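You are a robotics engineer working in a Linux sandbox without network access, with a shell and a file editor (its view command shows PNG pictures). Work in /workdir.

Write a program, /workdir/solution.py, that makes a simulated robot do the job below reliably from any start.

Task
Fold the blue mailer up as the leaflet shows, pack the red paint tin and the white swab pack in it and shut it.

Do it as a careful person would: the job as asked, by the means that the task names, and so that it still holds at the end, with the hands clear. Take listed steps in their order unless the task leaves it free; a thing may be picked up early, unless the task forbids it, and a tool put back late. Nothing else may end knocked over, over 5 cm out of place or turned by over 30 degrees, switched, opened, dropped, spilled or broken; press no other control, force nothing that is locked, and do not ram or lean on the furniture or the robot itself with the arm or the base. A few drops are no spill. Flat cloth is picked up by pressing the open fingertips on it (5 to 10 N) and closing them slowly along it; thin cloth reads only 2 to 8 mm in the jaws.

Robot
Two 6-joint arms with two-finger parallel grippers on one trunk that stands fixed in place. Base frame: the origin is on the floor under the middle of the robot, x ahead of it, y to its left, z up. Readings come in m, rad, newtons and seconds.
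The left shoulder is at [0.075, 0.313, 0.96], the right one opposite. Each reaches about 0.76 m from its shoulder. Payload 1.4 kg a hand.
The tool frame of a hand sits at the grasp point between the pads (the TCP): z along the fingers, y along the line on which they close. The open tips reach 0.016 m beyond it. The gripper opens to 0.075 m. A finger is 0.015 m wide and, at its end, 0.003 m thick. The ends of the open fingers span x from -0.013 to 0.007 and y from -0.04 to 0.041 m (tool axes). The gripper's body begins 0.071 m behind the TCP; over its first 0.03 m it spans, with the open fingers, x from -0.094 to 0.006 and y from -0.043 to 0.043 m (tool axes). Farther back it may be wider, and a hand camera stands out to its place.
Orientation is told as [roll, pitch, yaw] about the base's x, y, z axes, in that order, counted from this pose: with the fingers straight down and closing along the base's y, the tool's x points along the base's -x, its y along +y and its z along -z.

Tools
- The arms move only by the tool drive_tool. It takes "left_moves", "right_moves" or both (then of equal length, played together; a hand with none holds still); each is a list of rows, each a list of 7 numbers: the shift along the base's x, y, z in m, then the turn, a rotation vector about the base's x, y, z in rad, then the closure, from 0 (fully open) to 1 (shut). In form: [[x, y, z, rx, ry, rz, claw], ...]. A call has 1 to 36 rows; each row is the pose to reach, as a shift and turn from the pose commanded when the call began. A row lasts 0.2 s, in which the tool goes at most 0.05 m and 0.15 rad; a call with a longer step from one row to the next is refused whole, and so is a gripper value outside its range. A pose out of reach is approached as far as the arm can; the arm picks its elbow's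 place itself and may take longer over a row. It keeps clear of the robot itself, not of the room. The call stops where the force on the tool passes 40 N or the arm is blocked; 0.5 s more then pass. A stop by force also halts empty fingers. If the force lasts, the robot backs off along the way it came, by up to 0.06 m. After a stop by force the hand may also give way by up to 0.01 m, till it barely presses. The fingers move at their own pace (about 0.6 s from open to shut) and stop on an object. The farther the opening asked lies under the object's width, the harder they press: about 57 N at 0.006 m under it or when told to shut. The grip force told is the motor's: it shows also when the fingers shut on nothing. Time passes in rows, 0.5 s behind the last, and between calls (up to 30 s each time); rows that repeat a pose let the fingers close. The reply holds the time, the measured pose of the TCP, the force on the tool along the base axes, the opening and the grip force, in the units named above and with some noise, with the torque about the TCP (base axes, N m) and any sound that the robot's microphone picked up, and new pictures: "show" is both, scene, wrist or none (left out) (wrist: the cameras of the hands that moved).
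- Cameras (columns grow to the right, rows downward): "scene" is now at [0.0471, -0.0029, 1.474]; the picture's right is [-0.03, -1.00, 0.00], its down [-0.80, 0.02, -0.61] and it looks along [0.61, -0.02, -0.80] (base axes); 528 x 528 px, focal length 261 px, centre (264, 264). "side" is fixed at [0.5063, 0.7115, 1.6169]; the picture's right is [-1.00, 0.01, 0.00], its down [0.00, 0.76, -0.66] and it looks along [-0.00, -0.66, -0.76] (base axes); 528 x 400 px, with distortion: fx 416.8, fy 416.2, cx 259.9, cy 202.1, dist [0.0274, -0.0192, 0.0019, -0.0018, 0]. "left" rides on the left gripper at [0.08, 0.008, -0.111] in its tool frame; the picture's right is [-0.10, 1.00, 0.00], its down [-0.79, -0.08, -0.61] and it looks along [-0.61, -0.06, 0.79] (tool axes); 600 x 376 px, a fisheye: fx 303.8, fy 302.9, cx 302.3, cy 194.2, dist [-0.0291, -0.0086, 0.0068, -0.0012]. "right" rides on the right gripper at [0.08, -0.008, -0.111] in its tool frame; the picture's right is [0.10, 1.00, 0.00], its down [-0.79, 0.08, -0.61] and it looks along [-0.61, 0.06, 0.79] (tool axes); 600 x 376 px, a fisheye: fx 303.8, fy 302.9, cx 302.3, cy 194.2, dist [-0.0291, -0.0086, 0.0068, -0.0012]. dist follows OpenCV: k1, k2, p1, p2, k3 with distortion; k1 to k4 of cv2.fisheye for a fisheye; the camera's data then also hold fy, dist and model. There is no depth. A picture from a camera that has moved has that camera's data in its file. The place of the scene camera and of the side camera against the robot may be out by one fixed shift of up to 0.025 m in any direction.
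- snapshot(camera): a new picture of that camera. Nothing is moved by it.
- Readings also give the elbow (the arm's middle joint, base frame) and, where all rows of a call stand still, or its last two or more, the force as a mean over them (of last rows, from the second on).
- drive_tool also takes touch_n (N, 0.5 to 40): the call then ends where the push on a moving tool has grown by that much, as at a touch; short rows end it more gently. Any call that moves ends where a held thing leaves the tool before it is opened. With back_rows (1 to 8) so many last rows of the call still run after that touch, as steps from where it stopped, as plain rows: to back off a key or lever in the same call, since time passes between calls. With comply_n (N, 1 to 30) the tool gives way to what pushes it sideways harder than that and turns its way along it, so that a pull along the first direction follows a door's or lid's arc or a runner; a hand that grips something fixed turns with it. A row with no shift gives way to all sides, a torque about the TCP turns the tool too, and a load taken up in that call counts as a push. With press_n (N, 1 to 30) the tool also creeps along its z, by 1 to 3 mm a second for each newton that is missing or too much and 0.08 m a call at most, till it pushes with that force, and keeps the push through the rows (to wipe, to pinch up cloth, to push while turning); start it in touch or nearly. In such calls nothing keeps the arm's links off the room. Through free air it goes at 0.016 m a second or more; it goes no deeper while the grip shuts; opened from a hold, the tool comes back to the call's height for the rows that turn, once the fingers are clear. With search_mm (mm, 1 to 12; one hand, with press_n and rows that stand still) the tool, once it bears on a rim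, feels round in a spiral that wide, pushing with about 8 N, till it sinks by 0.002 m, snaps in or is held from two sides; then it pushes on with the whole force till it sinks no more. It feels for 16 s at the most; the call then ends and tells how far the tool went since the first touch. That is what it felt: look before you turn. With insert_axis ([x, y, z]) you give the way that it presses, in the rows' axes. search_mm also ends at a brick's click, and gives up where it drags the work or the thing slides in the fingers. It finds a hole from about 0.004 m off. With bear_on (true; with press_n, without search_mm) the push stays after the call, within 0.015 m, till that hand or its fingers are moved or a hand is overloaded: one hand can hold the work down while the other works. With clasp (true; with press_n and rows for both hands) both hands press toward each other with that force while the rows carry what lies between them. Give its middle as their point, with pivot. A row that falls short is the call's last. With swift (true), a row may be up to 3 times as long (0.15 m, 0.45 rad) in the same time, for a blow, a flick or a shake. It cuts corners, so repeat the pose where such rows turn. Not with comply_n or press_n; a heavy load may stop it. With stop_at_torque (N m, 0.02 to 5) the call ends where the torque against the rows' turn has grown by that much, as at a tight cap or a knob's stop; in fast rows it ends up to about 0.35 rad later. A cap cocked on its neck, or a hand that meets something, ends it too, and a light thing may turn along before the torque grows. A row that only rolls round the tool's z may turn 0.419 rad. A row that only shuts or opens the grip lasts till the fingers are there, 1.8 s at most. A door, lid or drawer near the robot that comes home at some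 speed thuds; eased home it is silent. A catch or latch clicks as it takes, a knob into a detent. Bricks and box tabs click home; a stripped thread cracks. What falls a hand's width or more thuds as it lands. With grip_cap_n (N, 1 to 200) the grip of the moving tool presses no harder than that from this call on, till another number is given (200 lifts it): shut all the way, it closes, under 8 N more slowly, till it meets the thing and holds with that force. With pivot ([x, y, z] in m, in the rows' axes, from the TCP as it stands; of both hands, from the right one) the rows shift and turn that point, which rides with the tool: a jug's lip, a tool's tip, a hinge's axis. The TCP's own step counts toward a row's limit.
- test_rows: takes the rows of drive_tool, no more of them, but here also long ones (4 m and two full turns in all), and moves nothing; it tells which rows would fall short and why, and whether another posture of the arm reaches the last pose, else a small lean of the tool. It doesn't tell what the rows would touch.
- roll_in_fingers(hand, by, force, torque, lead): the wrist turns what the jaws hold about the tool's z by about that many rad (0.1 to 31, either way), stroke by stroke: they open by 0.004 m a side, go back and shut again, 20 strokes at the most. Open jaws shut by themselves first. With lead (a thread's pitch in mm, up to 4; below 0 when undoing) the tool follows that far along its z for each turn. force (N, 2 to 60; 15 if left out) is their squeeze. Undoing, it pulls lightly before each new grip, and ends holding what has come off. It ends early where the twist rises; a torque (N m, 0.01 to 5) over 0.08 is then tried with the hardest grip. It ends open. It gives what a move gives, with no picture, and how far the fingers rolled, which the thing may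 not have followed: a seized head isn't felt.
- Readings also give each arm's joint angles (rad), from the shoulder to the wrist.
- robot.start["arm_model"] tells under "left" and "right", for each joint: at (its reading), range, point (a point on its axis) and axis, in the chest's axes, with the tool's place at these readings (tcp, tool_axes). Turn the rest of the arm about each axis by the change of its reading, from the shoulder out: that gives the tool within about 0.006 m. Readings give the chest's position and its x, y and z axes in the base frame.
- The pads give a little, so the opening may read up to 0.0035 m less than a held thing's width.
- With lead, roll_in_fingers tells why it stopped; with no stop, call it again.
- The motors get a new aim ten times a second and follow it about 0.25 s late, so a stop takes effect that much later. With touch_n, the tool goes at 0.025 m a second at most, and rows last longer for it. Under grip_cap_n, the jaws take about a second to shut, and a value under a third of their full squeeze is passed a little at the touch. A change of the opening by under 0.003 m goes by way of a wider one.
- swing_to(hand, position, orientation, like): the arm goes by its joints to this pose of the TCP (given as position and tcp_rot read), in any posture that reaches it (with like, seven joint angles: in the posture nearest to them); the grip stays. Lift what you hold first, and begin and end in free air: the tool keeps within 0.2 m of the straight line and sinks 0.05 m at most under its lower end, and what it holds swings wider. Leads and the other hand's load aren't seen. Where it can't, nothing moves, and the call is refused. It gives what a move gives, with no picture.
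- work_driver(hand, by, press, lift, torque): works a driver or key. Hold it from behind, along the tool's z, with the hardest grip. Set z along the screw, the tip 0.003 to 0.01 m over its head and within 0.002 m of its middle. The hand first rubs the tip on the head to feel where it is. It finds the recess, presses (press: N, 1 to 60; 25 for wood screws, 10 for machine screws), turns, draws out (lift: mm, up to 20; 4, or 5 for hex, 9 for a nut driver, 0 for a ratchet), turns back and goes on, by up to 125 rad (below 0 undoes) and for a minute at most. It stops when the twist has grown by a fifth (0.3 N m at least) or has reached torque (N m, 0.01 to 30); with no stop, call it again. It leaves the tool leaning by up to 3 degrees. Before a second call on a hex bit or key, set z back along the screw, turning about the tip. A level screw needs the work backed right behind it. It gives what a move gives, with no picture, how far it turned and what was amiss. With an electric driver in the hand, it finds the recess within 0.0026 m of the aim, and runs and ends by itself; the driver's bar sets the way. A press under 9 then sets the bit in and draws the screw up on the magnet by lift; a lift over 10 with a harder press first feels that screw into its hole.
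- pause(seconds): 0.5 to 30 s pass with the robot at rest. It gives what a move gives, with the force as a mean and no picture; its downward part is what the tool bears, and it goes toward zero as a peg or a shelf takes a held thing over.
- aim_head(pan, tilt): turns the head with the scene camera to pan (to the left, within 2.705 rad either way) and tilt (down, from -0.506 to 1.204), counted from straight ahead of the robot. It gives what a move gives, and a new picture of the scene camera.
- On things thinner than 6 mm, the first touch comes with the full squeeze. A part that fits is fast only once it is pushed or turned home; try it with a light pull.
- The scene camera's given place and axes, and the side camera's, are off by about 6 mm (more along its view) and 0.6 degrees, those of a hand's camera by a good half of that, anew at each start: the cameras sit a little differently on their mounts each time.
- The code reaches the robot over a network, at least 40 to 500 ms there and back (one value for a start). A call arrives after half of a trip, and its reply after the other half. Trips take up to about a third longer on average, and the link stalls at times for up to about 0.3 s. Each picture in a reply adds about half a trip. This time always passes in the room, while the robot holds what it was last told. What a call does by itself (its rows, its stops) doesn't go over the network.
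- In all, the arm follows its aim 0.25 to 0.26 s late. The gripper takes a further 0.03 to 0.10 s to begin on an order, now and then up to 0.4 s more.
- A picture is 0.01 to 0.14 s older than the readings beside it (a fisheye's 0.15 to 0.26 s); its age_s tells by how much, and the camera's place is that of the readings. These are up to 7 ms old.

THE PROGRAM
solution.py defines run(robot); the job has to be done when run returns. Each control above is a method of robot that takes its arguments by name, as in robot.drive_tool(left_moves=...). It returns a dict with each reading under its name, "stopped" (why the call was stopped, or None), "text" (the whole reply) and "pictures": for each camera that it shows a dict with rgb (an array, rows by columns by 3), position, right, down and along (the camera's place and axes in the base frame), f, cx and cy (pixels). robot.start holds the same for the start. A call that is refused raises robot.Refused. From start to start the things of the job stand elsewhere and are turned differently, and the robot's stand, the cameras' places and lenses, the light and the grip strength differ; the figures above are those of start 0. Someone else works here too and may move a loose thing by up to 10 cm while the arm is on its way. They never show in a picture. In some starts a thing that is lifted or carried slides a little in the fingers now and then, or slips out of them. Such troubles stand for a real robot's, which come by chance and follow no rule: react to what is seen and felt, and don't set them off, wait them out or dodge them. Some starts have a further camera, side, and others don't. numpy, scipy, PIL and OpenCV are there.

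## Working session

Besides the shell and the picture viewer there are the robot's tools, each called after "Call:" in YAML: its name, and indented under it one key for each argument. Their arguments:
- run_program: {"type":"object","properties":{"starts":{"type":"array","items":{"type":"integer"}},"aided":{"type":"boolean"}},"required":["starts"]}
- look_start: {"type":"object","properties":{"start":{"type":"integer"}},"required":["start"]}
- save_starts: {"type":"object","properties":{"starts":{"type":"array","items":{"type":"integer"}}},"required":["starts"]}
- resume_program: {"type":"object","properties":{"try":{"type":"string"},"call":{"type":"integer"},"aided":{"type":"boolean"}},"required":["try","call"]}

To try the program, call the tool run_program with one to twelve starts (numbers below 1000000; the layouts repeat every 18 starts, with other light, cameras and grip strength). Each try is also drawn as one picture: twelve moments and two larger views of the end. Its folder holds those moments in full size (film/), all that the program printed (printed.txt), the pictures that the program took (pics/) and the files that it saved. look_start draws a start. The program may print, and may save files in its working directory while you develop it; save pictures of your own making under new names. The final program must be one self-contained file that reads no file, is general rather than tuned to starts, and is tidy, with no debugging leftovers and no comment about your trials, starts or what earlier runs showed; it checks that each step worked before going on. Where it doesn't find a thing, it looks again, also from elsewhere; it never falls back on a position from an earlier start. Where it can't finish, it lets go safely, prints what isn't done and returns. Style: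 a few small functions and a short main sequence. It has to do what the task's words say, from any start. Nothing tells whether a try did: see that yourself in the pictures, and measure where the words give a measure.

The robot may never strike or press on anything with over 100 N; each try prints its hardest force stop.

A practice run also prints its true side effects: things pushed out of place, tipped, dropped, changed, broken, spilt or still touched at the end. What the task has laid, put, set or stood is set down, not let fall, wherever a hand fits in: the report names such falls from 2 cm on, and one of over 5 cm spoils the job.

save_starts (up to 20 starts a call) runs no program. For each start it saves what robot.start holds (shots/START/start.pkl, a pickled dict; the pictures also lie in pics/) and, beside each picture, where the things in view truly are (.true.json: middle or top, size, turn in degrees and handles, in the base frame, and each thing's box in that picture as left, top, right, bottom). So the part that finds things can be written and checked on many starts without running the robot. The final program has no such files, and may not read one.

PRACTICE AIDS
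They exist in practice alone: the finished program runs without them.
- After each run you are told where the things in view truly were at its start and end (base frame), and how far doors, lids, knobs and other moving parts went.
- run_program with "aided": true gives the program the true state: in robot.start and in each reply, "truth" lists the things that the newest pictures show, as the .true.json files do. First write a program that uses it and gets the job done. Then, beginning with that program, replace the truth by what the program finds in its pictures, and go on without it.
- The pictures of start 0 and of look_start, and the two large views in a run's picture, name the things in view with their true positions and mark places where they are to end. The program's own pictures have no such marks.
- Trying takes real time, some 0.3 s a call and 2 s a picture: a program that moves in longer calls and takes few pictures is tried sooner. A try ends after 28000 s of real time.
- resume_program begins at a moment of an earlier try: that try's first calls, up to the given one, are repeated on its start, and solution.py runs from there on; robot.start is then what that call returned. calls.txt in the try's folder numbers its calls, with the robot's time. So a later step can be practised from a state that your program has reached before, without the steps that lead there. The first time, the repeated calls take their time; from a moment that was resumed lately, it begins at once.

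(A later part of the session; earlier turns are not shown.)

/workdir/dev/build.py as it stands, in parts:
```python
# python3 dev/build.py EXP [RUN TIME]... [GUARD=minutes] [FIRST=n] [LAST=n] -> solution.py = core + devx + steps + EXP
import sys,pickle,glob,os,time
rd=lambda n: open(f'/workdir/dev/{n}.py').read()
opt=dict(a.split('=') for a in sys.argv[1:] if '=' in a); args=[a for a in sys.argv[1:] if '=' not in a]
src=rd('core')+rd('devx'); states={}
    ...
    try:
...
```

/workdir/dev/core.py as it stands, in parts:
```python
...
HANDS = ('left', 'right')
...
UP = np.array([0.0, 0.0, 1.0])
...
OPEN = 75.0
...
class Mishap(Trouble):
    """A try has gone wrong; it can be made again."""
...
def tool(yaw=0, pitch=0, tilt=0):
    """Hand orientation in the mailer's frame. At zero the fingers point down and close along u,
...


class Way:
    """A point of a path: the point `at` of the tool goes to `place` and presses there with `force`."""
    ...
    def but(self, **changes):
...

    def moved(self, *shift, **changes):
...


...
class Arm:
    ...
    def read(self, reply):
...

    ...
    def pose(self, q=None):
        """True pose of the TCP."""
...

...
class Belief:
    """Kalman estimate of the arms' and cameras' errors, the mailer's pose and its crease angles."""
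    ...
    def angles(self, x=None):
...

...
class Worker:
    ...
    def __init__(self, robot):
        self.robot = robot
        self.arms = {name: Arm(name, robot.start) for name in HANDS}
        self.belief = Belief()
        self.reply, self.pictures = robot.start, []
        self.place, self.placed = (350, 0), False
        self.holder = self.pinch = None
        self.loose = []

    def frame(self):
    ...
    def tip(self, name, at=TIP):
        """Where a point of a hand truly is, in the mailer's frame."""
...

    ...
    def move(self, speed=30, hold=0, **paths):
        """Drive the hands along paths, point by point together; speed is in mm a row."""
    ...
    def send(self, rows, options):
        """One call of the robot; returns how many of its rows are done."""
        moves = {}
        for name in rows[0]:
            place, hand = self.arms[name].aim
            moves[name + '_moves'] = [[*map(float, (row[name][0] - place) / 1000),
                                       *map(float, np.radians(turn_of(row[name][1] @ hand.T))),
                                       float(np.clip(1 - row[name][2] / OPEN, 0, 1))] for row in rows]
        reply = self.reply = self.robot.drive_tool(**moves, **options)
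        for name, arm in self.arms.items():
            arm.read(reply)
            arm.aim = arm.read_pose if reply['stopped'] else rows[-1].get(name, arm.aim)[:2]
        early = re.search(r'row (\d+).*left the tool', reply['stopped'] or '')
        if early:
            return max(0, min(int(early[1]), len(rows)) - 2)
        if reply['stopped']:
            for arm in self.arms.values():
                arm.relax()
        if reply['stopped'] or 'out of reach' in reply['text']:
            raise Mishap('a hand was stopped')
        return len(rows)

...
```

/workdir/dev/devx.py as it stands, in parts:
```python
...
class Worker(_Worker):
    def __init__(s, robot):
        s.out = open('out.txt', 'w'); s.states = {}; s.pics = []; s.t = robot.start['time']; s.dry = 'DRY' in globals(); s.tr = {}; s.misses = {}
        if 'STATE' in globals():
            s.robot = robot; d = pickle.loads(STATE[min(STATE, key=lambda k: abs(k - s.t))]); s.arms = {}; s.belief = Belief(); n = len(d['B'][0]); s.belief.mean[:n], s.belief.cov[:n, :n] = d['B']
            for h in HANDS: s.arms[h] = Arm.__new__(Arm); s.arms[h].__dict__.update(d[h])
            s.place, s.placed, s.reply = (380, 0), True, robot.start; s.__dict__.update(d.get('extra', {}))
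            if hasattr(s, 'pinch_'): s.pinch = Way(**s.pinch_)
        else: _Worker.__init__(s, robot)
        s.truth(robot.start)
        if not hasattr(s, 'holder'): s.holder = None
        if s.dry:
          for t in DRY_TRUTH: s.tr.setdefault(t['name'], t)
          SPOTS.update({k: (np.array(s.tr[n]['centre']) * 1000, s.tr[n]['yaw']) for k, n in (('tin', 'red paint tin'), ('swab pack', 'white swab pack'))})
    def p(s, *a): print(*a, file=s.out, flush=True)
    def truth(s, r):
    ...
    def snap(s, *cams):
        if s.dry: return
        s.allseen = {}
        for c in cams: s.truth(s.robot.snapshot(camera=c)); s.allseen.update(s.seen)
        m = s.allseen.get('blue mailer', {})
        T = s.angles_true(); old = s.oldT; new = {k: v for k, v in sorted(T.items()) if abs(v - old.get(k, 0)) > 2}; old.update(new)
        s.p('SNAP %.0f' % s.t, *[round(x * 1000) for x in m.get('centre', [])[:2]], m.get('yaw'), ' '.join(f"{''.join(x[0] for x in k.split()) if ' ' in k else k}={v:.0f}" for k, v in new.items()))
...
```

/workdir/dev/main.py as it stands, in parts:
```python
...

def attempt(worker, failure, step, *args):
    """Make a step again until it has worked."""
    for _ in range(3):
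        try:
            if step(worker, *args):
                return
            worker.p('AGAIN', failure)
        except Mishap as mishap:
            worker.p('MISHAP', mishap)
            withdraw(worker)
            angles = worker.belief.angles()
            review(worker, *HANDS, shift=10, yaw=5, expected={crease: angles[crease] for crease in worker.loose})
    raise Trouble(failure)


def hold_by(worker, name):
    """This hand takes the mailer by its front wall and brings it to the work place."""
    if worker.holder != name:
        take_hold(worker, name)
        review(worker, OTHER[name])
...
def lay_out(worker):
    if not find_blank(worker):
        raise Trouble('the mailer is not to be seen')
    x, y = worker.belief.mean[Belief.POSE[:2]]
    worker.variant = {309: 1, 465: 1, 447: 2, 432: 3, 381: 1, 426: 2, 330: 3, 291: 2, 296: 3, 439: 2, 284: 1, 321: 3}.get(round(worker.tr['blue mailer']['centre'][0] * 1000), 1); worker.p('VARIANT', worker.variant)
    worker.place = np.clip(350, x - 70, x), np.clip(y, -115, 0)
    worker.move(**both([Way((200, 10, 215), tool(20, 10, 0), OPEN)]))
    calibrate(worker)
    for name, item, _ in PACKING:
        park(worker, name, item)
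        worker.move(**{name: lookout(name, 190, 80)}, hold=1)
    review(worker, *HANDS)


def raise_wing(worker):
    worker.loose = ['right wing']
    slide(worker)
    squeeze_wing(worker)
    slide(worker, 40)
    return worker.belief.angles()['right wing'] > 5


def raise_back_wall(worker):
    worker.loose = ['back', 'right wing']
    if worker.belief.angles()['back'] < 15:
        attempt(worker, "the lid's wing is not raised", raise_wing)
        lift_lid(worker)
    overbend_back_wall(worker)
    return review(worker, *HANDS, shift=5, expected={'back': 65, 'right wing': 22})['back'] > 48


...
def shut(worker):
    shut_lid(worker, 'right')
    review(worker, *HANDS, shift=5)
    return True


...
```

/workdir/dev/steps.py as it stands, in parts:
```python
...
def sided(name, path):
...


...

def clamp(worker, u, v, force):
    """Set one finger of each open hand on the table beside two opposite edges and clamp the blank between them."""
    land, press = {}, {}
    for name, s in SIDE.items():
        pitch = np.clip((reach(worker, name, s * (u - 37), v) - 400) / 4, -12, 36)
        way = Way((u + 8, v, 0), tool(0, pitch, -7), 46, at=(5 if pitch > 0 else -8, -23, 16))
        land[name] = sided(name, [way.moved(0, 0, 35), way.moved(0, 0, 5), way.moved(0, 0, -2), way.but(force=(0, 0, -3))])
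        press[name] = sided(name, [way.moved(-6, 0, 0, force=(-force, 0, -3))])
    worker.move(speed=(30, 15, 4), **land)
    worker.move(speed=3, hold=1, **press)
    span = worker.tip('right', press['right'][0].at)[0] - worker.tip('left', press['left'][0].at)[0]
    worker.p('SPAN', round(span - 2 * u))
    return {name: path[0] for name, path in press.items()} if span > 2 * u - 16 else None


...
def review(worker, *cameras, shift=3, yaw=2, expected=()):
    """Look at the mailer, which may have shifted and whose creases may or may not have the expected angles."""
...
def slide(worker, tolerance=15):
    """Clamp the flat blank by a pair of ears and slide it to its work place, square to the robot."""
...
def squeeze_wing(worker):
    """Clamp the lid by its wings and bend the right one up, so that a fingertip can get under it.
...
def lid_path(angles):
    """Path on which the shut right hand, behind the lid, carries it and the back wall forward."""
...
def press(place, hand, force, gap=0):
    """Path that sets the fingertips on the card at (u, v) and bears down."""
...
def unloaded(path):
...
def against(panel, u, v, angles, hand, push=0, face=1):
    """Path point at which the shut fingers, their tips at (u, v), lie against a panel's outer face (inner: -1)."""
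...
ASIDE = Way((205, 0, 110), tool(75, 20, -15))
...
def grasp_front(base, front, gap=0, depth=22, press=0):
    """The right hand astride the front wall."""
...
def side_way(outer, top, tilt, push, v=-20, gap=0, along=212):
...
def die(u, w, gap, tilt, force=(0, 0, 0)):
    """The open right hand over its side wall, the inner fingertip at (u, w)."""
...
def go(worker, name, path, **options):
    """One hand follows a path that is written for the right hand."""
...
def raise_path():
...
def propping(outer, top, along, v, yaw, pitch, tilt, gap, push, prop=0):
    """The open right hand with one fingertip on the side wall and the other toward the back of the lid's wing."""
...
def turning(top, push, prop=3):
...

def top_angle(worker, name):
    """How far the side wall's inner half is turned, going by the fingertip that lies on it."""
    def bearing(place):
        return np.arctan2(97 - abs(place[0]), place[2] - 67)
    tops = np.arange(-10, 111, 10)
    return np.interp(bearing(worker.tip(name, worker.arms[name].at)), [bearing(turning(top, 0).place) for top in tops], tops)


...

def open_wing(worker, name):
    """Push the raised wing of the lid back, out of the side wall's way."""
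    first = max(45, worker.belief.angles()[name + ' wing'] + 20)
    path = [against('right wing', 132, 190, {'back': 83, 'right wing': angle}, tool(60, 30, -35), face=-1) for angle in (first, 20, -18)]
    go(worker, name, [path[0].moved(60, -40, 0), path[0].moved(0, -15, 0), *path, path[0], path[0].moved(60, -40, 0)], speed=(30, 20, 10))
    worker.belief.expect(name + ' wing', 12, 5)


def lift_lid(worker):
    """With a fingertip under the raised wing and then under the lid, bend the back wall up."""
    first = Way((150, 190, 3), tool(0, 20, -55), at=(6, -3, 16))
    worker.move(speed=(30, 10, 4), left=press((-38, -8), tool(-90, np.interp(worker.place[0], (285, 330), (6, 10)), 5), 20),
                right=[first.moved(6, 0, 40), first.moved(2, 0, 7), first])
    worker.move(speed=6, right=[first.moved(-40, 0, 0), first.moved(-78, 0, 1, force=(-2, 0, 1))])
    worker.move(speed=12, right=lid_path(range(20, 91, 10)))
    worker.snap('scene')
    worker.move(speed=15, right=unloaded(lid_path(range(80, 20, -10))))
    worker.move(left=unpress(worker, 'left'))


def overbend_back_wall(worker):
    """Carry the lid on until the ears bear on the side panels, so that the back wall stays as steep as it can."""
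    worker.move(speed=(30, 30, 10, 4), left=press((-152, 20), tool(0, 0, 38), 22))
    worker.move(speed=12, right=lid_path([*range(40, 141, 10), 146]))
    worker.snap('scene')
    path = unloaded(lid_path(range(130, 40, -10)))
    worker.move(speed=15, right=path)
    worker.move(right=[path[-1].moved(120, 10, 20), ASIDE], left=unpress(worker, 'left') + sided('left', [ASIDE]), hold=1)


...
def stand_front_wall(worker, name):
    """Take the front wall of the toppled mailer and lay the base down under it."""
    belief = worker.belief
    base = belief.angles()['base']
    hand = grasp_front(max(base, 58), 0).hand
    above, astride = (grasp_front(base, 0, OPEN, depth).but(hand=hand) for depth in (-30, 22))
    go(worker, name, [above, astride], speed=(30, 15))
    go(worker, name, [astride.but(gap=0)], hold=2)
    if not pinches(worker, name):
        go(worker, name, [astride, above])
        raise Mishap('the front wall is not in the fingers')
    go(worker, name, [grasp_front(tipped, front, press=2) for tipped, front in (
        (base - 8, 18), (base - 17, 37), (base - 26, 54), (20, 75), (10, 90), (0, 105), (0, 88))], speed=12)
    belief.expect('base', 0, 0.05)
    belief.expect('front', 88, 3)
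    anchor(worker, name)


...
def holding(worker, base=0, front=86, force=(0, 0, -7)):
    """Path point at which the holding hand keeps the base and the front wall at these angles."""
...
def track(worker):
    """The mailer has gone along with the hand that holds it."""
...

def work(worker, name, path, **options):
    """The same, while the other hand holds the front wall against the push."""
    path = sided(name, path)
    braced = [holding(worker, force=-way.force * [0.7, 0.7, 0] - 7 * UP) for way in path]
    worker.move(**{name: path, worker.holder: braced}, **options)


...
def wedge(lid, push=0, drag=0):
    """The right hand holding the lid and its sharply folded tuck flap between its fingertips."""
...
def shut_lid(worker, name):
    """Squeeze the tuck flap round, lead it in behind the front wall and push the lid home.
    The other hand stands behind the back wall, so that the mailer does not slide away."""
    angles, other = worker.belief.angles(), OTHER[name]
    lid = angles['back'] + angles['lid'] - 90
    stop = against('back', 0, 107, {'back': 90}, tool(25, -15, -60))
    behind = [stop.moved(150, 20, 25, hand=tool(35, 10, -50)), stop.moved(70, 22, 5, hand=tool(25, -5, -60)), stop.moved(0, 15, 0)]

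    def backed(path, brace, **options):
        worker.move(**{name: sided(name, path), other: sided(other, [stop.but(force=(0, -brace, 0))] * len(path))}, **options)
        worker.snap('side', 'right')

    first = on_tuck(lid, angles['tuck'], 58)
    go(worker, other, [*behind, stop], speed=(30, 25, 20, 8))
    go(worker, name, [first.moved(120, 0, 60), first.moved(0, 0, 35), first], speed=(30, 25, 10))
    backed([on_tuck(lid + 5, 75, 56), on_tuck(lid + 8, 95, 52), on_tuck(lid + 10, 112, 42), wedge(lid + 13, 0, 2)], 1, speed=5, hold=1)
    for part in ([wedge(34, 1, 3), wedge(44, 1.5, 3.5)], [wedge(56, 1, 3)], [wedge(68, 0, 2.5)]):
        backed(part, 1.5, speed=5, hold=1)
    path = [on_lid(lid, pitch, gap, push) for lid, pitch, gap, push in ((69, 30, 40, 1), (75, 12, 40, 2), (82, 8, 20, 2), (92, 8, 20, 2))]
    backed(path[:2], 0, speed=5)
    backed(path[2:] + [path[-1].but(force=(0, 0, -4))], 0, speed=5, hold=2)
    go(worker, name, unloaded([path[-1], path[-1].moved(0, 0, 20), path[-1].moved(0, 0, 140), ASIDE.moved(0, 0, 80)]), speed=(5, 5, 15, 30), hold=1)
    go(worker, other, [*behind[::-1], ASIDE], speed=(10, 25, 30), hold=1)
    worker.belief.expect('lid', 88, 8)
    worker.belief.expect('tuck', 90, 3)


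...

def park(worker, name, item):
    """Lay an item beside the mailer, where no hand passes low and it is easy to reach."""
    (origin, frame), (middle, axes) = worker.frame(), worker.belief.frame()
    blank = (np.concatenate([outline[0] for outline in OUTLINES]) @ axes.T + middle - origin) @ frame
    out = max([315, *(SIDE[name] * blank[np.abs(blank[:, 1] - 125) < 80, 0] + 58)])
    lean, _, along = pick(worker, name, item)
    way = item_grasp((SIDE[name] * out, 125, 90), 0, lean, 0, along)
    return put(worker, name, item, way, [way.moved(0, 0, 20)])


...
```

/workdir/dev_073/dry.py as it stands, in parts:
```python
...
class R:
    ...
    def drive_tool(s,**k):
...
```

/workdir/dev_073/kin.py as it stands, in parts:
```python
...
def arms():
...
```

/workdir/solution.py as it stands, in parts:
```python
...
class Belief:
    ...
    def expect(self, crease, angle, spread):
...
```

Call:
resume_program:
  try: "075_start8"
  call: 129
  aided: true

```text
start 8: the program ran to its end; ended at 291 s after 19 calls; force stops 0; side effects: kit box front is still touched; kit box left inner is still touched; picture: runs/080_start8/film.png
truly, at the start (base frame, m): blue mailer middle [0.309, 0.053, 0.741], turned -67.0 degrees; red paint tin middle [0.378, 0.376, 0.749], turned 141.0 degrees; blue mailer inside top [0.313, 0.054, 0.743], turned -67.0 degrees; white swab pack middle [0.307, -0.279, 0.75], turned 136.0 degrees; blue mailer right front ear middle [0.274, -0.094, 0.741], turned to -0.0 degrees (shut 90.0, open 0.0); blue mailer front wall middle [0.225, 0.017, 0.741], turned to 0.0 degrees (shut 90.0, open 0.0); blue mailer right outer wall middle [0.361, -0.068, 0.741], turned to -0.0 degrees (shut 90.0, open 0.0); blue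 mailer right wall top middle [0.375, -0.1, 0.741], turned to 0.0 degrees (shut 90.0, open 0.0); blue mailer right inner wall middle [0.389, -0.133, 0.741], turned to 0.0 degrees (shut 90.0, open 0.0); blue mailer right back ear middle [0.44, -0.023, 0.741], turned to 0.0 degrees (shut 90.0, open 0.0); blue mailer back wall middle [0.393, 0.089, 0.741], turned to -0.0 degrees (shut 90.0, open 0.0); blue mailer left back ear middle [0.344, 0.2, 0.741], turned to 0.0 degrees (shut 90.0, open 0.0); blue mailer left front ear middle [0.178, 0.128, 0.741], turned to -0.0 degrees (shut 90.0, open 0.0); blue mailer left wall top middle [0.243, 0.206, 0.741], turned to 0.0 degrees (shut 90.0, open 0.0); blue mailer left inner wall middle [0.229, 0.238, 0.741], turned to 0.0 degrees (shut 90.0, open 0.0); blue mailer left outer wall middle [0.257, 0.173, 0.741], turned to -0.0 degrees (shut 90.0, open 0.0)
truly, at the end (base frame, m): blue mailer middle [0.383, -0.011, 0.741], turned -95.0 degrees; red paint tin middle [0.436, 0.326, 0.749], turned 180.0 degrees; blue mailer inside top [0.387, -0.011, 0.743], turned -95.0 degrees; white swab pack middle [0.435, -0.319, 0.75], turned 180.0 degrees; blue mailer left inner wall middle [0.389, 0.074, 0.778], turned to 99.0 degrees (shut 90.0, open 0.0); blue mailer left outer wall middle [0.39, 0.087, 0.774], turned to 89.1 degrees (shut 90.0, open 0.0); blue mailer left back ear middle [0.427, 0.081, 0.776], turned to 89.4 degrees (shut 90.0, open 0.0); blue mailer left wall top middle [0.39, 0.085, 0.808], turned to 67.4 degrees (shut 90.0, open 0.0); blue mailer right front ear middle [0.337, -0.106, 0.776], turned to 83.0 degrees (shut 90.0, open 0.0); blue mailer left front ear middle [0.353, 0.087, 0.776], turned to 89.4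 degrees (shut 90.0, open 0.0); blue mailer front wall middle [0.319, -0.006, 0.773], turned to 82.1 degrees (shut 90.0, open 0.0); blue mailer right outer wall middle [0.372, -0.142, 0.742], turned to 0.4 degrees (shut 90.0, open 0.0); blue mailer back wall middle [0.446, -0.016, 0.774], turned to 82.2 degrees (shut 90.0, open 0.0); blue mailer right back ear middle [0.412, -0.109, 0.776], turned to 89.2 degrees (shut 90.0, open 0.0); blue mailer left lid wing middle [0.467, 0.094, 0.863], turned to -1.3 degrees (shut 90.0, open 0.0); blue mailer right wall top middle [0.369, -0.177, 0.742], turned to -0.0 degrees (shut 90.0, open 0.0)
truly, parts that move: blue mailer right front ear turns from 90 (shut) to 0 (open) degrees: -0 at the start, -0 to 83 on the way, 83 at the end; blue mailer front wall turns from 90 (shut) to 0 (open) degrees: 0 at the start, 0 to 87.7 on the way, 82.1 at the end; blue mailer right outer wall turns from 90 (shut) to 0 (open) degrees: -0 at the start, -0 to 0.5 on the way, 0.4 at the end; blue mailer right wall top turns from 90 (shut) to 0 (open) degrees: 0 at the start, 0 to 0 on the way, -0 at the end; blue mailer right inner wall turns from 90 (shut) to 0 (open) degrees: 0 at the start, 0 to 0 on the way, 0 at the end; blue mailer right back ear turns from 90 (shut) to 0 (open) degrees: 0 at the start, 0 to 89.3 on the way, 89.2 at the end; blue mailer back wall turns from 90 (shut) to 0 (open) degrees: -0 at the start, -0 to 84 on the way, 82.2 at the end; blue mailer left back ear turns from 90 (shut) to 0 (open) degrees: 0 at the start, 0 to 90.7 on the way, 89.4 at the end
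```

```bash
cd /workdir; cut -c1-170 runs/$(ls runs | tail -1)/out.txt | tail -n +7 | sed "s/'left //g"; for s in 15 0 7 11; do echo "--- $s"; grep -v '^t=' runs/075_start$s/out.txt | sed -n '/== raise_back/,/== raise_front/p' | cut -c1-130 | tr '\n' '|' | cut -c1-2600; echo; done
```

```text
t=279.3/49 R e -1,1,0 L -94,-39,77 e 0,-7,0 F -3,0,0 w8.4
   fine {top': 69.2, inner': 110.8, 'back': 82.7, 'front': 82.7} grip 54.5 tip [-93.6  30.7  23.9]
t=281.0/58 R e -3,2,0 L -95,-37,77 e -1,-5,0 F 0,1,-1 w12.2
   fine {top': 69.2, inner': 107.0, 'back': 82.5, 'front': 87.6} grip 5.8 tip [-94.7  32.3  24.4]
t=283.0/66 R e -3,2,0 L -97,-37,77 e -2,-5,0 F -2,-1,1 w8.7
   fine {top': 69.1, inner': 110.9, 'back': 82.7, 'front': 87.7} grip 17.5 tip [-96.2  32.3  24.2]
t=285.4/76 R e -2,3,-1 L -96,-37,75 e -1,-5,4 F 1,6,-20 w8.7
   fine {top': 70.7, inner': 109.4, 'back': 82.9, 'front': 87.4} grip 46.4 tip [-94.7  33.4  24.1]
t=286.6/82 R e -3,3,0 L -96,-36,75 e -1,-4,5 F 4,8,-28 w11.0
   fine {top': 68.7, inner': 109.9, 'back': 82.8, 'front': 87.5} grip 5.8 tip [-94.   35.1  24.7]
t=288.2/88 R e -3,3,0 L -95,-36,75 e 0,-4,5 F 3,10,-27 w14.4
   fine {top': 69.8, inner': 108.8, 'back': 82.9, 'front': 87.5} grip 1.2 tip [-92.9  35.3  24.8]
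t=291.2/100 R e -3,3,0 L -90,-36,77 e -2,-3,0 F 1,0,1 w24.7
   fine {top': 67.4, inner': 99.0, 'back': 82.2, 'front': 82.1} grip 0.6 tip [-90.5  34.4  25.4]
--- 15
== raise_back_wall|SPAN 0|LOOK 93 lrs [169,150,208]0.97 [277. -51. -88.] T 272 -47 -89.0 |SPAN -6|NOW 12|NOW 40|SNAP 103 262 -69 -95.0 |LOOK 105 rs [85,203]0.97 [267. -73. -95.] T 262 -69 -95.0 |SPAN -2|LOOK 115 lrs [169,174,207]0.97 [274. -52. -90.] T 269 -48 -90.0 |AGAIN the lid's wing is not raised|SPAN -7|NOW 19|NOW 52|SNAP 126 260 -72 -93.0 rw=124|LOOK 128 rs [78,218]0.97 [265. -69. -90.] T 259 -65 -90.0 rw=65/65|SPAN -1|LOOK 138 lrs [171,158,214]0.97 [275. -50. -91.] T 270 -46 -91.0 |SNAP 154 275 -40 -87.0 back=86 lid=6|   >>  ["left hand out of reach, approached as far as the arm can: row 25 (row 25: the arm would meet the robot's body; short by 0|MISHAP a hand was stopped|LOOK 183 lrs [101,115,116]0.94 [281. -45. -86.] T 275 -41 -86.0 rw=45/65|SPAN -130|LOOK 193 rs [40,113]0.98 [276. -11. -73.] T 271 -9 -73.0 back=-0/23 lid=0/-2 base=0/17|SPAN -2|LOOK 204 lrs [82,65,100]0.99 [274. -47. -90.] T 271 -43 -90.0 base=0/17|SNAP 220 268 -43 -90.0 back=90 base=0 lid=5|   >>  ["left hand out of reach, approached as far as the arm can: row 23 (row 23: the arm would meet the robot's body; short by 0|MISHAP a hand was stopped|LOOK 248 lrs [106,82,115]0.92 [275. -50. -89.] T 269 -45 -90.0 rw=32/65|SPAN -129|LOOK 259 rs [42,110]0.98 [273. -18. -76.] T 267 -16 -76.0 back=-0/25 lid=0/-2 base=0/17|SPAN -2|LOOK 270 lrs [64,55,94]0.99 [275. -46. -89.] T 271 -42 -90.0 back=-0/26 base=0/17|SNAP 286 268 -42 -90.0 back=90 base=0 lid=4|   >>  ["left hand out of reach, approached as far as the arm can: row 22 (row 22: the arm would meet the robot's body; short by 0|MISHAP a hand was stopped|LOOK 314 lrs [101,82,116]0.92 [275.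 -47. -90.] T 268 -43 -90.0 rw=33/64|TROUBLE the back wall is not raised|

--- 0
== raise_back_wall|SPAN -4|LOOK 83 lrs [142,193,201]0.97 [367.   6. -87.] T 370 6 -87.0 |SPAN -8|   >> stopped in row 3 (right hand): the arm was blocked (hand on something outside); the commanded pose is now the measured one [|MISHAP a hand was stopped|LOOK 107 lrs [206,212,274]0.97 [365.   3. -88.] T 368 4 -87.0 |SPAN -7|NOW 12|NOW 19|NOW 46|SNAP 119 357 -21 -90.0 rw=129|LOOK 121 rs [72,287]0.97 [353. -16. -86.] T 356 -16 -86.0 rw=67/66|SNAP 137 361 -13 -82.0 |SNAP 154 361 -14 -82.0 |LOOK 168 lrs [203,184,258]0.97 [359. -14. -82.] T 361 -14 -82.0 |AGAIN the back wall is not raised|SPAN -4|LOOK 180 lrs [175,110,274]0.97 [362.  -6. -87.] T 364 -6 -87.0 |SPAN -146|LOOK 188 rs [79,246]0.97 [347.  11. -76.] T 350 11 -76.0 rw=26/26|SPAN -5|LOOK 199 lrs [177,134,269]0.98 [362.  -0. -87.] T 365 0 -87.0 |SNAP 215 368 2 -85.0 back=84 lid=7 rw=43|SNAP 233 368 2 -85.0 back=138 lbe=-5 rbe=-4|LOOK 246 lrs [139,137,259]0.97 [365.   1. -85.] T 368 2 -85.0 lbe=0/-1 rbe=0/-1|== raise_front_wall|

--- 7
== raise_back_wall|SPAN -4|LOOK 97 lrs [150,166,261]0.98 [316. -55. -92.] T 317 -57 -92.0 |SPAN -8|NOW 12|NOW 28|NOW 90|SNAP 111 311 -93 -91.0 rw=110|LOOK 114 rs [77,248]0.96 [308. -89. -88.] T 309 -90 -88.0 rw=58/58|SNAP 130 312 -87 -86.0 back=80 lid=8|SNAP 149 311 -86 -84.0 back=140 lbe=-7 rbe=-6|LOOK 164 lrs [131,129,211]0.97 [311. -85. -84.] T 311 -86 -84.0 lbe=0/-1 rbe=0/-1|== raise_front_wall|

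--- 11
== raise_back_wall|SPAN -3|LOOK 106 lrs [176,178,215]0.97 [288. -24. -89.] T 289 -22 -90.0 |SPAN -7|NOW 13|NOW 27|NOW 69|SNAP 120 285 -24 -90.0 rw=72|LOOK 123 rs [80,228]0.97 [283. -24. -90.] T 283 -23 -90.0 rw=36/35|SNAP 140 287 -20 -87.0 back=91 lid=6|SNAP 159 287 -20 -87.0 back=140 lbe=-7 lid=10 rbe=-6|LOOK 174 lrs [136,134,189]0.97 [286. -22. -87.] T 287 -20 -87.0 lbe=0/-1 rbe=0/-1|== raise_front_wall|
```

```bash
cd /workdir
grep -h -B3 "would meet" runs/075_start15/out.txt | head -5 | cut -c1-330; for s in 0 1 4 5 7 8 9 11 13 14 15 16; do echo "-- $s: $(grep -h '^ITEM' runs/075_start$s/out.txt | sed 's/ITEM //; s/  */ /g; s/\.[0-9]//g' | tr '\n' '|' | cut -c1-260) $(grep -c '>>' runs/075_start$s/out.txt)"; done; grep -h '>>' runs/075_start*/out.txt | sed 's/[0-9]\+/N/g' | cut -c1-110 | sort | uniq -c
```

```text
t=157.1/471 R 68,175,44 e 4,-1,-6 F 1,5,-2 w0
t=159.8/480 L -40,-5,53 e -3,2,-1 F 1,0,3 w0
t=165.5/494 L -152,20,4 e 0,0,-1 F 0,0,-17 w0
   >>  ["left hand out of reach, approached as far as the arm can: row 25 (row 25: the arm would meet the robot's body; short by 0.009 m and 0.035 rad)"]
--
-- 0: tin [-349. 268 51] [-343 273 51] [31, 0, 0]|swab pack [348 310 120] [345 300. 120] [31, 0, 16]| 1
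-- 1: tin [-227 275 116] [-231 275 114] [31, 0, 0]|swab pack [376 39 58] [382 39 59. ] [22, 0, 0]| 0
-- 4: tin [-280 159 71] [-282 165 71] [22, 0, 0]|tin [-287. 122. 90.] [-291. 126. 90.] [22, 0, 0]|swab pack [385 204 118] [382 208 116] [22, 0, 0]| 1
-- 5: tin [-330 219 65. ] [-317. 237 64] [22, 0, 0]|swab pack [341 170 42] [348 166 42. ] [22, 0, 0]| 0
-- 7: tin [-366 35 28] [-366 34 29] [22, 0, 0]|swab pack [256. 257. 26] [257 250 26] [22, 0, 0]| 0
-- 8: tin [-375 63 52] [-372 64 51] [22, 0, 0]|swab pack [273 -4 45. ] [279. -3 46] [12, 0, 0]| 1
-- 9: tin [-336 59. 61] [-338 63 61] [22, 0, 0]|swab pack [267 -49 105] [271 -55 104. ] [-20, 0, 0]| 0
-- 11: tin [-351 58 24. ] [-347 59 24] [22, 0, 0]|swab pack [328 122 37] [335 123 37] [22, 0, 0]|swab pack [406. 127 39] [415 128 38] [22, 0, 0]| 0
-- 13: tin [-339. 210. 180.] [-362. 210. 180.] [12, 0, 0]|swab pack [319 253 149] [308 256 149. ] [40, 0, 0]| 0
-- 14: tin [-230 287 49] [-227 282. 48] [40, 0, 0]|swab pack [401 253 120] [391 257 121. ] [31, 0, 0]| 0
-- 15: tin [-316 165 136] [-323 166 136] [22, 0, 0]|tin [-335 92 145] [-346 94 145] [22, 0, 0]|swab pack [360 -14 111] [365 -12. 111] [0, 0, 0]| 3
-- 16: tin [-243 124 167] [-250. 125 166] [22, 0, 0]|swab pack [304 21 33] [310 21 35. ] [22, 0, 0]| 0
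      3    >>  ["left hand out of reach, approached as far as the arm can: row N (row N: the arm would meet the robot'
      2    >> stopped in row N (left hand): the held thing left the tool; the commanded pose is now the measured one [
      1    >> stopped in row N (right hand): the arm was blocked (hand on something outside); the commanded pose is no
```

```bash
cd /workdir; for s in 1 5 9 13 14 16 4 8; do echo "-- $s: $(grep -v '^t=' runs/075_start$s/out.txt | sed -n '/== raise_back/,/== roll_side/p' | grep -E 'AGAIN|MISHAP|DISAGREE|NOW|rw=' | sed 's/LOOK.* T [-0-9. ]*//; s/SNAP [-0-9. ]*//' | cut -c1-60 | tr '\n' '|' | cut -c1-420)"; done; cat dev/post.py | head -40
```

```text
-- 1: NOW 17|NOW 69|rw=41|
-- 5: NOW 10|NOW 17|NOW 41|AGAIN the lid's wing is not raised|NOW 14|NOW 45|rw=79|rw=67/68|
-- 9: NOW 16|NOW 31|rw=28|rw=5/9|AGAIN the lid's wing is not raised|NOW 33|rw=130|rw=70/71|back=82 lid=8 rw=72|
-- 13: NOW 8|NOW 18|NOW 26|NOW 56|rw=7|AGAIN the lid's wing is not raised|NOW 28|NOW 46|rw=71|
-- 14: NOW 10|NOW 16|NOW 39|rw=8|rw=4/8|back=85 lid=6 rw=26|
-- 16: NOW 10|NOW 24|NOW 76|rw=79|rw=50/50|back=50 lid=-0 rbe=164 rw=56|
-- 4: NOW 12|NOW 31|rw=30|rw=10/11|back=90 lid=6 rw=25|
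-- 8: NOW 13|NOW 28|NOW 72|rw=70|rw=33/34|
# posture search helper: from post import *
import pickle,numpy as np,cv2,itertools,sys
HINT={}; hint=lambda w,**k: w
exec(open("/workdir/dev/core.py").read()); exec(open('/workdir/dev/steps.py').read())
np.set_printoptions(precision=1,suppress=True,linewidth=200)
START=pickle.load(open('/workdir/shots/10/start.pkl','rb')); ARM={h:Arm(h,START) for h in HANDS}
_c={}
def cloud(gap):
    if gap in _c: return _c[gap]
    Z=np.arange(16,-72,-4.); zs=[-80,-55,-37,-12,16]; P={}
    pts=np.array([(x,s*(gap/2+y),z) for z in Z for x in np.linspace(6,np.interp(z,zs,[-94,-94,-55,-30,-9]),3+int((16-z)/6)) for y in (0,np.interp(z,zs,[27,27,17,8,3])) for s in (-1,1)])
    P['tip']=pts[pts[:,2]>-5]; P['finger']=pts[pts[:,2]<=-5]
    box=lambda x,y,z,d=8: np.array([(a,b,c) for a in np.linspace(*x,2+int((x[1]-x[0])/d)) for b in np.linspace(*y,2+int((y[1]-y[0])/d)) for c in np.linspace(*z,2+int((z[1]-z[0])/d)) if a in x or b in y or c in z])
    P['body']=np.r_[box((-94,6),(-50,50),(-101,-71)),box((-80,-8),(-36,36),(-230,-101),12)]
    P['cam']=np.r_[box((62,100),(-26,26),(-140,-102)),box((-8,62),(-15,15),(-128,-108))]
    _c[gap]=P; return P
SD={}
for n,p in PANELS.items():
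    m=np.zeros((800,800),np.uint8); cv2.fillPoly(m,[np.round(np.array(p[3])+400).astype(np.int32)],1)
    SD[n]=cv2.distanceTransform(1-m,cv2.DIST_L2,5)
def dist(pts,frames,skip=()):
    out={'table':pts[:,2].min()}
    for n,(rot,shift) in frames.items():
        if n in skip: continue
        q=(pts-shift)@rot; ij=np.clip(np.round(q[:,:2]+400).astype(int),0,799); d=SD[n][ij[:,1],ij[:,0]]; ins=q[d==0,2]
        out[n]=-min(ins.max(),-ins.min())-1.5 if len(ins) and ins.max()>0>ins.min() else np.hypot(d,q[:,2]).min()-1.5
    return out
def check(h,way,states,x0,y0=0,parts=('finger','body','cam'),skip=()):
    """worst clearances of a posture"""
    o=np.array([x0,y0,740.]); fr=turn([0,0,-90]); p=way.place-way.hand@way.at; res={}
    C={k:v@way.hand.T+p for k,v in cloud(way.gap).items()}
    for st in states:
        F=st if 'base' in st else panel_frames(st)
        for k in parts:
            for n,d in dist(C[k],F,skip).items():
                if k=='finger': d=d*2 if d>0 else d
                res[k+'/'+n]=min(res.get(k+'/'+n,99),d)
    wp=np.concatenate(list(C.values()))@fr.T+o; pl=wp[wp[:,2]<925]; res['plate']=pl[:,0].min()-165 if len(pl) else 99
    a=ARM[h]; q,miss=a.inverse(o+fr@p,fr@way.hand,np.array([-15*-SIDE[h],70,90,40,90,0.]) if 0 else a.reading)
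    m=np.minimum(q-a.range[:,0],a.range[:,1]-q); m[2]=q[2]-40
```

```bash
cd /workdir; cp -r dev dev_080; python3 - <<'E'
s=open('dev/steps.py').read()
a=s.index("def top_angle(worker, name):"); b=s.index("def open_wing(worker, name):")
s=s[:a]+'''def leaning(top, push):
    """The same without a prop, for the second side."""
    along = np.interp(top, (25, 40, 55, 70, 85, 100), (212, 210, 204, 197, 193, 192))
    return side_way(91, top, top / 7 - 29, push, 0, 66, along)


def turn_top(worker, name, pose):
    """Turn the inner half of the upright side wall level, pushing harder only while its crease does not give.
    The fingertip that lies on it tells how far it has come."""
    def bearing(place):
        return np.arctan2(97 - abs(place[0]), place[2] - 67)

    tops, top, push = np.arange(-10, 121, 10), 0, 4
    bearings = [bearing(pose(angle, 0).place) for angle in tops]
    for _ in range(12):
        work(worker, name, [pose(min(top + 20, 100), push).but(force=pose(top + 8, push).force)], speed=6)
        track(worker)
        last, top = top, np.interp(bearing(worker.tip(name, worker.arms[name].at)), bearings, tops)
        worker.p('TOP', round(top), push)
        if top > 90 or top > 80 and top < last + 7:
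            worker.snap('scene')
            return
        push = min(8, push + 1.2) if top < last + 7 else max(4, push - 1.2)
    worker.snap('scene')
    if not worker.dry: raise Mishap('the side wall does not turn over')


def turn_over_propped(worker, name):
    """Stand the first side wall up and turn its inner half level. Until that half lies over the ears, the back wall
    springs open, so the hand's other finger holds it upright by the lid's wing."""
    work(worker, name, raise_path()[:4], speed=12)
    work(worker, name, [propping(*row, 1) for row in (
        (74, 0, 200, 20, 30, 5, -50, 50), (74, 0, 190, 43, 58, -9, -58, OPEN), (86, 0, 186, 43, 62, -9, -58, OPEN),
        (85, 0, 200, 15, 72, 0, -58, OPEN))] + [turning(0, 2, 2)], speed=(12, 12, 8))
    track(worker)
    worker.snap('scene')
    turn_top(worker, name, turning)
    work(worker, name, [propping(*row, 66, 4.5) for row in (
        (91, 94, 187, 14, 50, 28, -50), (91, 97, 189, 10, 25, 28, -35), (91, 100, 192, 0, 0, 22, -15))], speed=9)
    track(worker)
    worker.snap('scene')


def turn_over(worker, name):
    """Stand the second side wall up and turn its inner half level."""
    work(worker, name, raise_path()[:-1] + [side_way(88, 0, -30, 1.5, -10, 66)], speed=12)
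    track(worker)
    worker.snap('scene')
    turn_top(worker, name, leaning)
    work(worker, name, [leaning(100, 4)], speed=6)


def seat(w, gap, push=0):
    """The right hand lying along its side wall with a finger on either side, the edge of its body at height w."""
    return Way((min(94.5, 99.5 - gap / 2), -26, w), tool(0, 50, 0), gap, (0, 0, -push), (6, 0, -62.5))


def lock_side(worker, name):
    """Squeeze the rolled side wall flat, which brings its tabs over their slots, and bear down on it until both click.
    The jaws ease meanwhile, because their pads would hold the inner half back."""
    arm, clicks = worker.arms[name], worker.clicks
    work(worker, name, [die(58, 56, 56, -10, (0, 0, -3)), die(62, 46, 44, -3, (2, 0, -2))], speed=6)
    work(worker, name, [die(68, 32, 34, 0, (2, 0, -1)), die(73, 28, 29, 0, (1, 0, 0)), seat(71, 28), seat(68, 28, 3)], speed=6)
    track(worker)
    worker.snap('scene')
    for push in (22, 25, 27, 27):
        level = np.clip(worker.tip(name, arm.at)[2], 66, 73)
        work(worker, name, [seat(level + 3, arm.gap), seat(level + 3, 0)], 91, speed=4, hold=3)
        tight = arm.width - 0.2
        if tight < 11:
            work(worker, name, [seat(level + 3, tight + 4.5)], 91, hold=1)
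            work(worker, name, [seat(level + 3, tight)], 91, hold=2)
            work(worker, name, [seat(level, tight, push)], 91, hold=8)
            worker.snap('scene')
            work(worker, name, [seat(level, tight, push).but(gap=15)], 91, hold=4)
        worker.snap('scene')
        if worker.clicks >= clicks + 2:
            break
        work(worker, name, [seat(level, 22, 3)], speed=4, hold=1)
    clear = seat(75, 30)
    work(worker, name, [clear, clear.moved(0, -15, 70, hand=tool(0, 25, 0)), ASIDE], speed=(8, 20, 30), hold=1)
    return worker.clicks >= clicks + 2


'''+s[b:]
s=s.replace('''def work(worker, name, path, **options):
    """The same, while the other hand holds the front wall against the push."""
    path = sided(name, path)
    braced = [holding(worker, force=-way.force * [0.7, 0.7, 0] - 7 * UP) for way in path]''','''def work(worker, name, path, front=86, **options):
    """One hand follows a path, while the other holds the front wall at this angle against the push."""
    path = sided(name, path)
    braced = [holding(worker, 0, front, -way.force * [0.7, 0.7, 0] - 7 * UP) for way in path]''')
s=s.replace('''def lift_lid(worker):
    """With a fingertip under the raised wing and then under the lid, bend the back wall up."""
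    first = Way((150, 190, 3), tool(0, 20, -55), at=(6, -3, 16))
    worker.move(speed=(30, 10, 4), left=press((-38, -8), tool(-90, np.interp(worker.place[0], (285, 330), (6, 10)), 5), 20),
                right=[first.moved(6, 0, 40), first.moved(2, 0, 7), first])
''','''def lower_wing(worker):
    """Push a wing that stands too steep to be a ramp back down."""
    steep = worker.belief.angles()['right wing'] + 25
    path = [against('right wing', 128, 195, {'right wing': angle}, tool(0, 20, tilt), face=-1)
            for angle, tilt in ((steep, -25), (45, -25), (20, -25), (3, -25))]
    go(worker, 'right', [path[0].moved(0, 0, 45), *path, path[-1].but(force=(0, 0, -1)), path[-1].moved(40, 0, 45)], speed=(30, 15, 10), hold=1)
    worker.snap('scene')


def lift_lid(worker):
    """With a fingertip under the raised wing and then under the lid, bend the back wall up."""
    first = Way((150, 190, 3), tool(0, 20, -55), at=(6, -3, 16))
    if worker.belief.angles()['right wing'] > 42:
        lower_wing(worker)
    worker.move(speed=(30, 10, 4), left=press((-38, -8), tool(-90, np.interp(worker.place[0], (285, 330), (6, 10)), 5), 20),
                right=[first.moved(6, 0, 40), first.moved(2, 0, 7), first])
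''')
s=s.replace("left=press((-152, 20), tool(0, 0, 38), 22))","left=press((-152, 20 + max(0, 300 - distance(worker))), tool(0, 0, 38), 22))")
s=s.replace('''def clamp(worker, u, v, force):''','''def distance(worker):
    """How far ahead of the robot the mailer lies."""
    return worker.belief.mean[Belief.POSE[0]]


def clamp(worker, u, v, force):''')
s=s.replace('''    go(worker, name, [grasp_front(tipped, front, press=2) for tipped, front in (
        (base - 8, 18), (base - 17, 37), (base - 26, 54), (20, 75), (10, 90), (0, 105), (0, 88))], speed=12)
''','''    room = max(0, 300 - distance(worker))
    go(worker, name, [grasp_front(tipped, front, press=2).moved(0, room * np.interp(front, (37, 75), (0, 1)), 0) for tipped, front in (
        (base - 8, 18), (base - 17, 37), (base - 26, 54), (20, 75), (10, 90), (0, 105), (0, 88))], speed=12)
    belief.mean[Belief.POSE[0]] += room
''')
s=s.replace('''    for part in ([wedge(34, 1, 3), wedge(44, 1.5, 3.5)], [wedge(56, 1, 3)], [wedge(68, 0, 2.5)]):
        backed(part, 1.5, speed=5, hold=1)
''','''    for angle, push, drag in ((34, 1, 3), (44, 1.5, 3.5), (56, 1, 3), (68, 0, 2.5)):
        if angle > lid + 13:
            backed([wedge(angle, push, drag)], 1.5, speed=5, hold=angle > 40)
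''')
open('dev/steps.py','w').write(s)
c=open('dev/core.py').read()
c=c.replace("        self.loose = []\n","        self.loose, self.clicks = [], 0\n")
c=c.replace("        reply = self.reply = self.robot.drive_tool(**moves, **options)\n","        reply = self.reply = self.robot.drive_tool(**moves, **options)\n        self.clicks += reply['text'].count('click')\n")
open('dev/core.py','w').write(c)
d=open('dev/devx.py').read()
d=d.replace("s.misses = {}\n","s.misses = {}; s.clicks = 0\n",1)
open('dev/devx.py','w').write(d)
m=open('dev/main.py').read()
a=m.index("    worker.variant = {309"); b=m.index("    worker.place = np.clip(350")
m=m[:a]+m[b:]
m=m.replace('''        park(worker, name, item)
''','''        attempt(worker, f'the {item} is not laid aside', park, name, item)
''')
m=m.replace('''def raise_wing(worker):
    worker.loose = ['right wing']
    slide(worker)
    squeeze_wing(worker)
    slide(worker, 40)
    return worker.belief.angles()['right wing'] > 5
''','''def raise_wing(worker):
    worker.loose = ['right wing']
    slide(worker)
    squeeze_wing(worker)
    slide(worker, 40)
    return worker.belief.angles()['right wing'] > 5
''')
m=m.replace('''    worker.loose = ['back', 'right wing']
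    if worker.belief.angles()['back'] < 15:
        attempt(worker, "the lid's wing is not raised", raise_wing)
        lift_lid(worker)
    overbend_back_wall(worker)
    return review(worker, *HANDS, shift=5, expected={'back': 65, 'right wing': 22})['back'] > 48
''','''    angles = worker.belief.angles()
    if angles['back'] < 15 and angles['right wing'] < 15:
        attempt(worker, "the lid's wing is not raised", raise_wing, tries=6)
    worker.loose = ['back', 'right wing']
    if angles['back'] < 15:
        lift_lid(worker)
    overbend_back_wall(worker)
    return review(worker, *HANDS, shift=5, expected={'back': 65, 'right wing': 28})['back'] > 48
''')
m=m.replace('''def attempt(worker, failure, step, *args):
    """Make a step again until it has worked."""
    for _ in range(3):''','''def attempt(worker, failure, step, *args, tries=4):
    """Make a step again until it has worked."""
    for _ in range(tries):''')
m=m.replace('''    shut_lid(worker, 'right')
    review(worker, *HANDS, shift=5)
    return True''','''    shut_lid(worker, 'right')
    review(worker, *HANDS, shift=5)
    worker.snap('side') if 'side' in worker.robot.start['pictures'] else 0
    return True''')
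open('dev/main.py','w').write(m)
E
grep -n "snap(.*side" dev/steps.py dev/main.py; python3 dev/build.py main; for s in 15 14 5; do python3 dev/dry.py $s q | cut -c1-150 | tail -12; done
```

```text
dev/steps.py:603:    worker.snap('side')
dev/steps.py:639:        worker.snap('side', 'right')
dev/main.py:159:    worker.snap('side') if 'side' in worker.robot.start['pictures'] else 0
time 612
time 606
time 606
```

```bash
cd /workdir; python3 - <<'E'
d=open('dev/devx.py').read()
d=d.replace("        for c in cams: s.truth(","        for c in [c if c in s.cams else 'scene' for c in cams]: s.truth(")
d=d.replace("s.clicks = 0\n","s.clicks = 0; s.cams = ['scene', 'left', 'right'] + ['side'] * ('side' in robot.start['pictures'])\n",1)
open('dev/devx.py','w').write(d)
m=open('dev/main.py').read()
m=m.replace("    worker.snap('side') if 'side' in worker.robot.start['pictures'] else 0\n","    worker.snap('side')\n")
m=m.replace('''        lift_lid(worker)
    overbend_back_wall(worker)
''','''        lift_lid(worker)
    overbend_back_wall(worker, angles['back'] >= 15)
''')
open('dev/main.py','w').write(m)
s=open('dev/steps.py').read()
s=s.replace("def overbend_back_wall(worker):","def overbend_back_wall(worker, from_aside):")
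s=s.replace('''    worker.move(speed=12, right=lid_path([*range(40, 141, 10), 146]))
''','''    if from_aside:
        low = unloaded(lid_path([20]))[0]
        worker.move(speed=(30, 15), right=[low.moved(130, 10, 10), low])
    worker.move(speed=12, right=lid_path([*range(40, 141, 10), 146]))
''')
open('dev/steps.py','w').write(s)
E
python3 dev/build.py main GUARD=62; python3 dev/dry.py 15 q | cut -c1-150 | tail; cat > /tmp/e.py <<'E'
def run(robot):
    w=Worker(robot); w.placed=True; w.belief.expect('right wing',68,1)
    go(w,'right',[ASIDE]); lift_lid(w)
E
cp /tmp/e.py dev/e32.py; cp solution.py /tmp/sol_main.py; python3 dev/build.py e32; for x in 272 400; do python3 dev/dry.py 15 x=$x y=-50 c | cut -c1-170 | head -8; done; cp /tmp/sol_main.py solution.py
```

```text
time 612
time 31
leg 14 {'r': [72, 190, 4]} {} [r tip/right wing -11] [r finger/right wing -13]
leg 15 {'r': [64, 186, 29]} {'back': 20} [r tip/lid -8] [r tip/right wing -8] [r finger/right wing -11] [r finger/lid -5]
leg 16 {'r': [64, 176, 50]} {'back': 30} [r finger/lid -6] [r finger/right wing -8]
leg 17 {'r': [64, 163, 68]} {'back': 40} [r finger/lid -7] [r finger/right wing -8]
leg 18 {'r': [64, 147, 83]} {'back': 50} [r finger/lid -7] [r finger/right wing -8]
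leg 19 {'r': [63, 129, 96]} {'back': 60} [r finger/lid -8] [r finger/right wing -9]
leg 20 {'r': [63, 109, 104]} {'back': 70} [r finger/lid -7] [r finger/right wing -7]
time 31
leg 14 {'r': [72, 190, 4]} {} [r tip/right wing -11] [r finger/right wing -13]
leg 15 {'r': [64, 186, 29]} {'back': 20} [r tip/lid -8] [r tip/right wing -8] [r finger/right wing -11] [r finger/lid -5]
leg 16 {'r': [64, 176, 50]} {'back': 30} [r finger/lid -6] [r finger/right wing -8]
leg 17 {'r': [64, 163, 68]} {'back': 40} [r finger/lid -7] [r finger/right wing -8]
leg 18 {'r': [64, 147, 83]} {'back': 50} [r finger/lid -7] [r finger/right wing -8]
leg 19 {'r': [63, 129, 96]} {'back': 60} [r finger/lid -8] [r finger/right wing -9]
leg 20 {'r': [63, 109, 104]} {'back': 70} [r finger/lid -7] [r finger/right wing -7]
```

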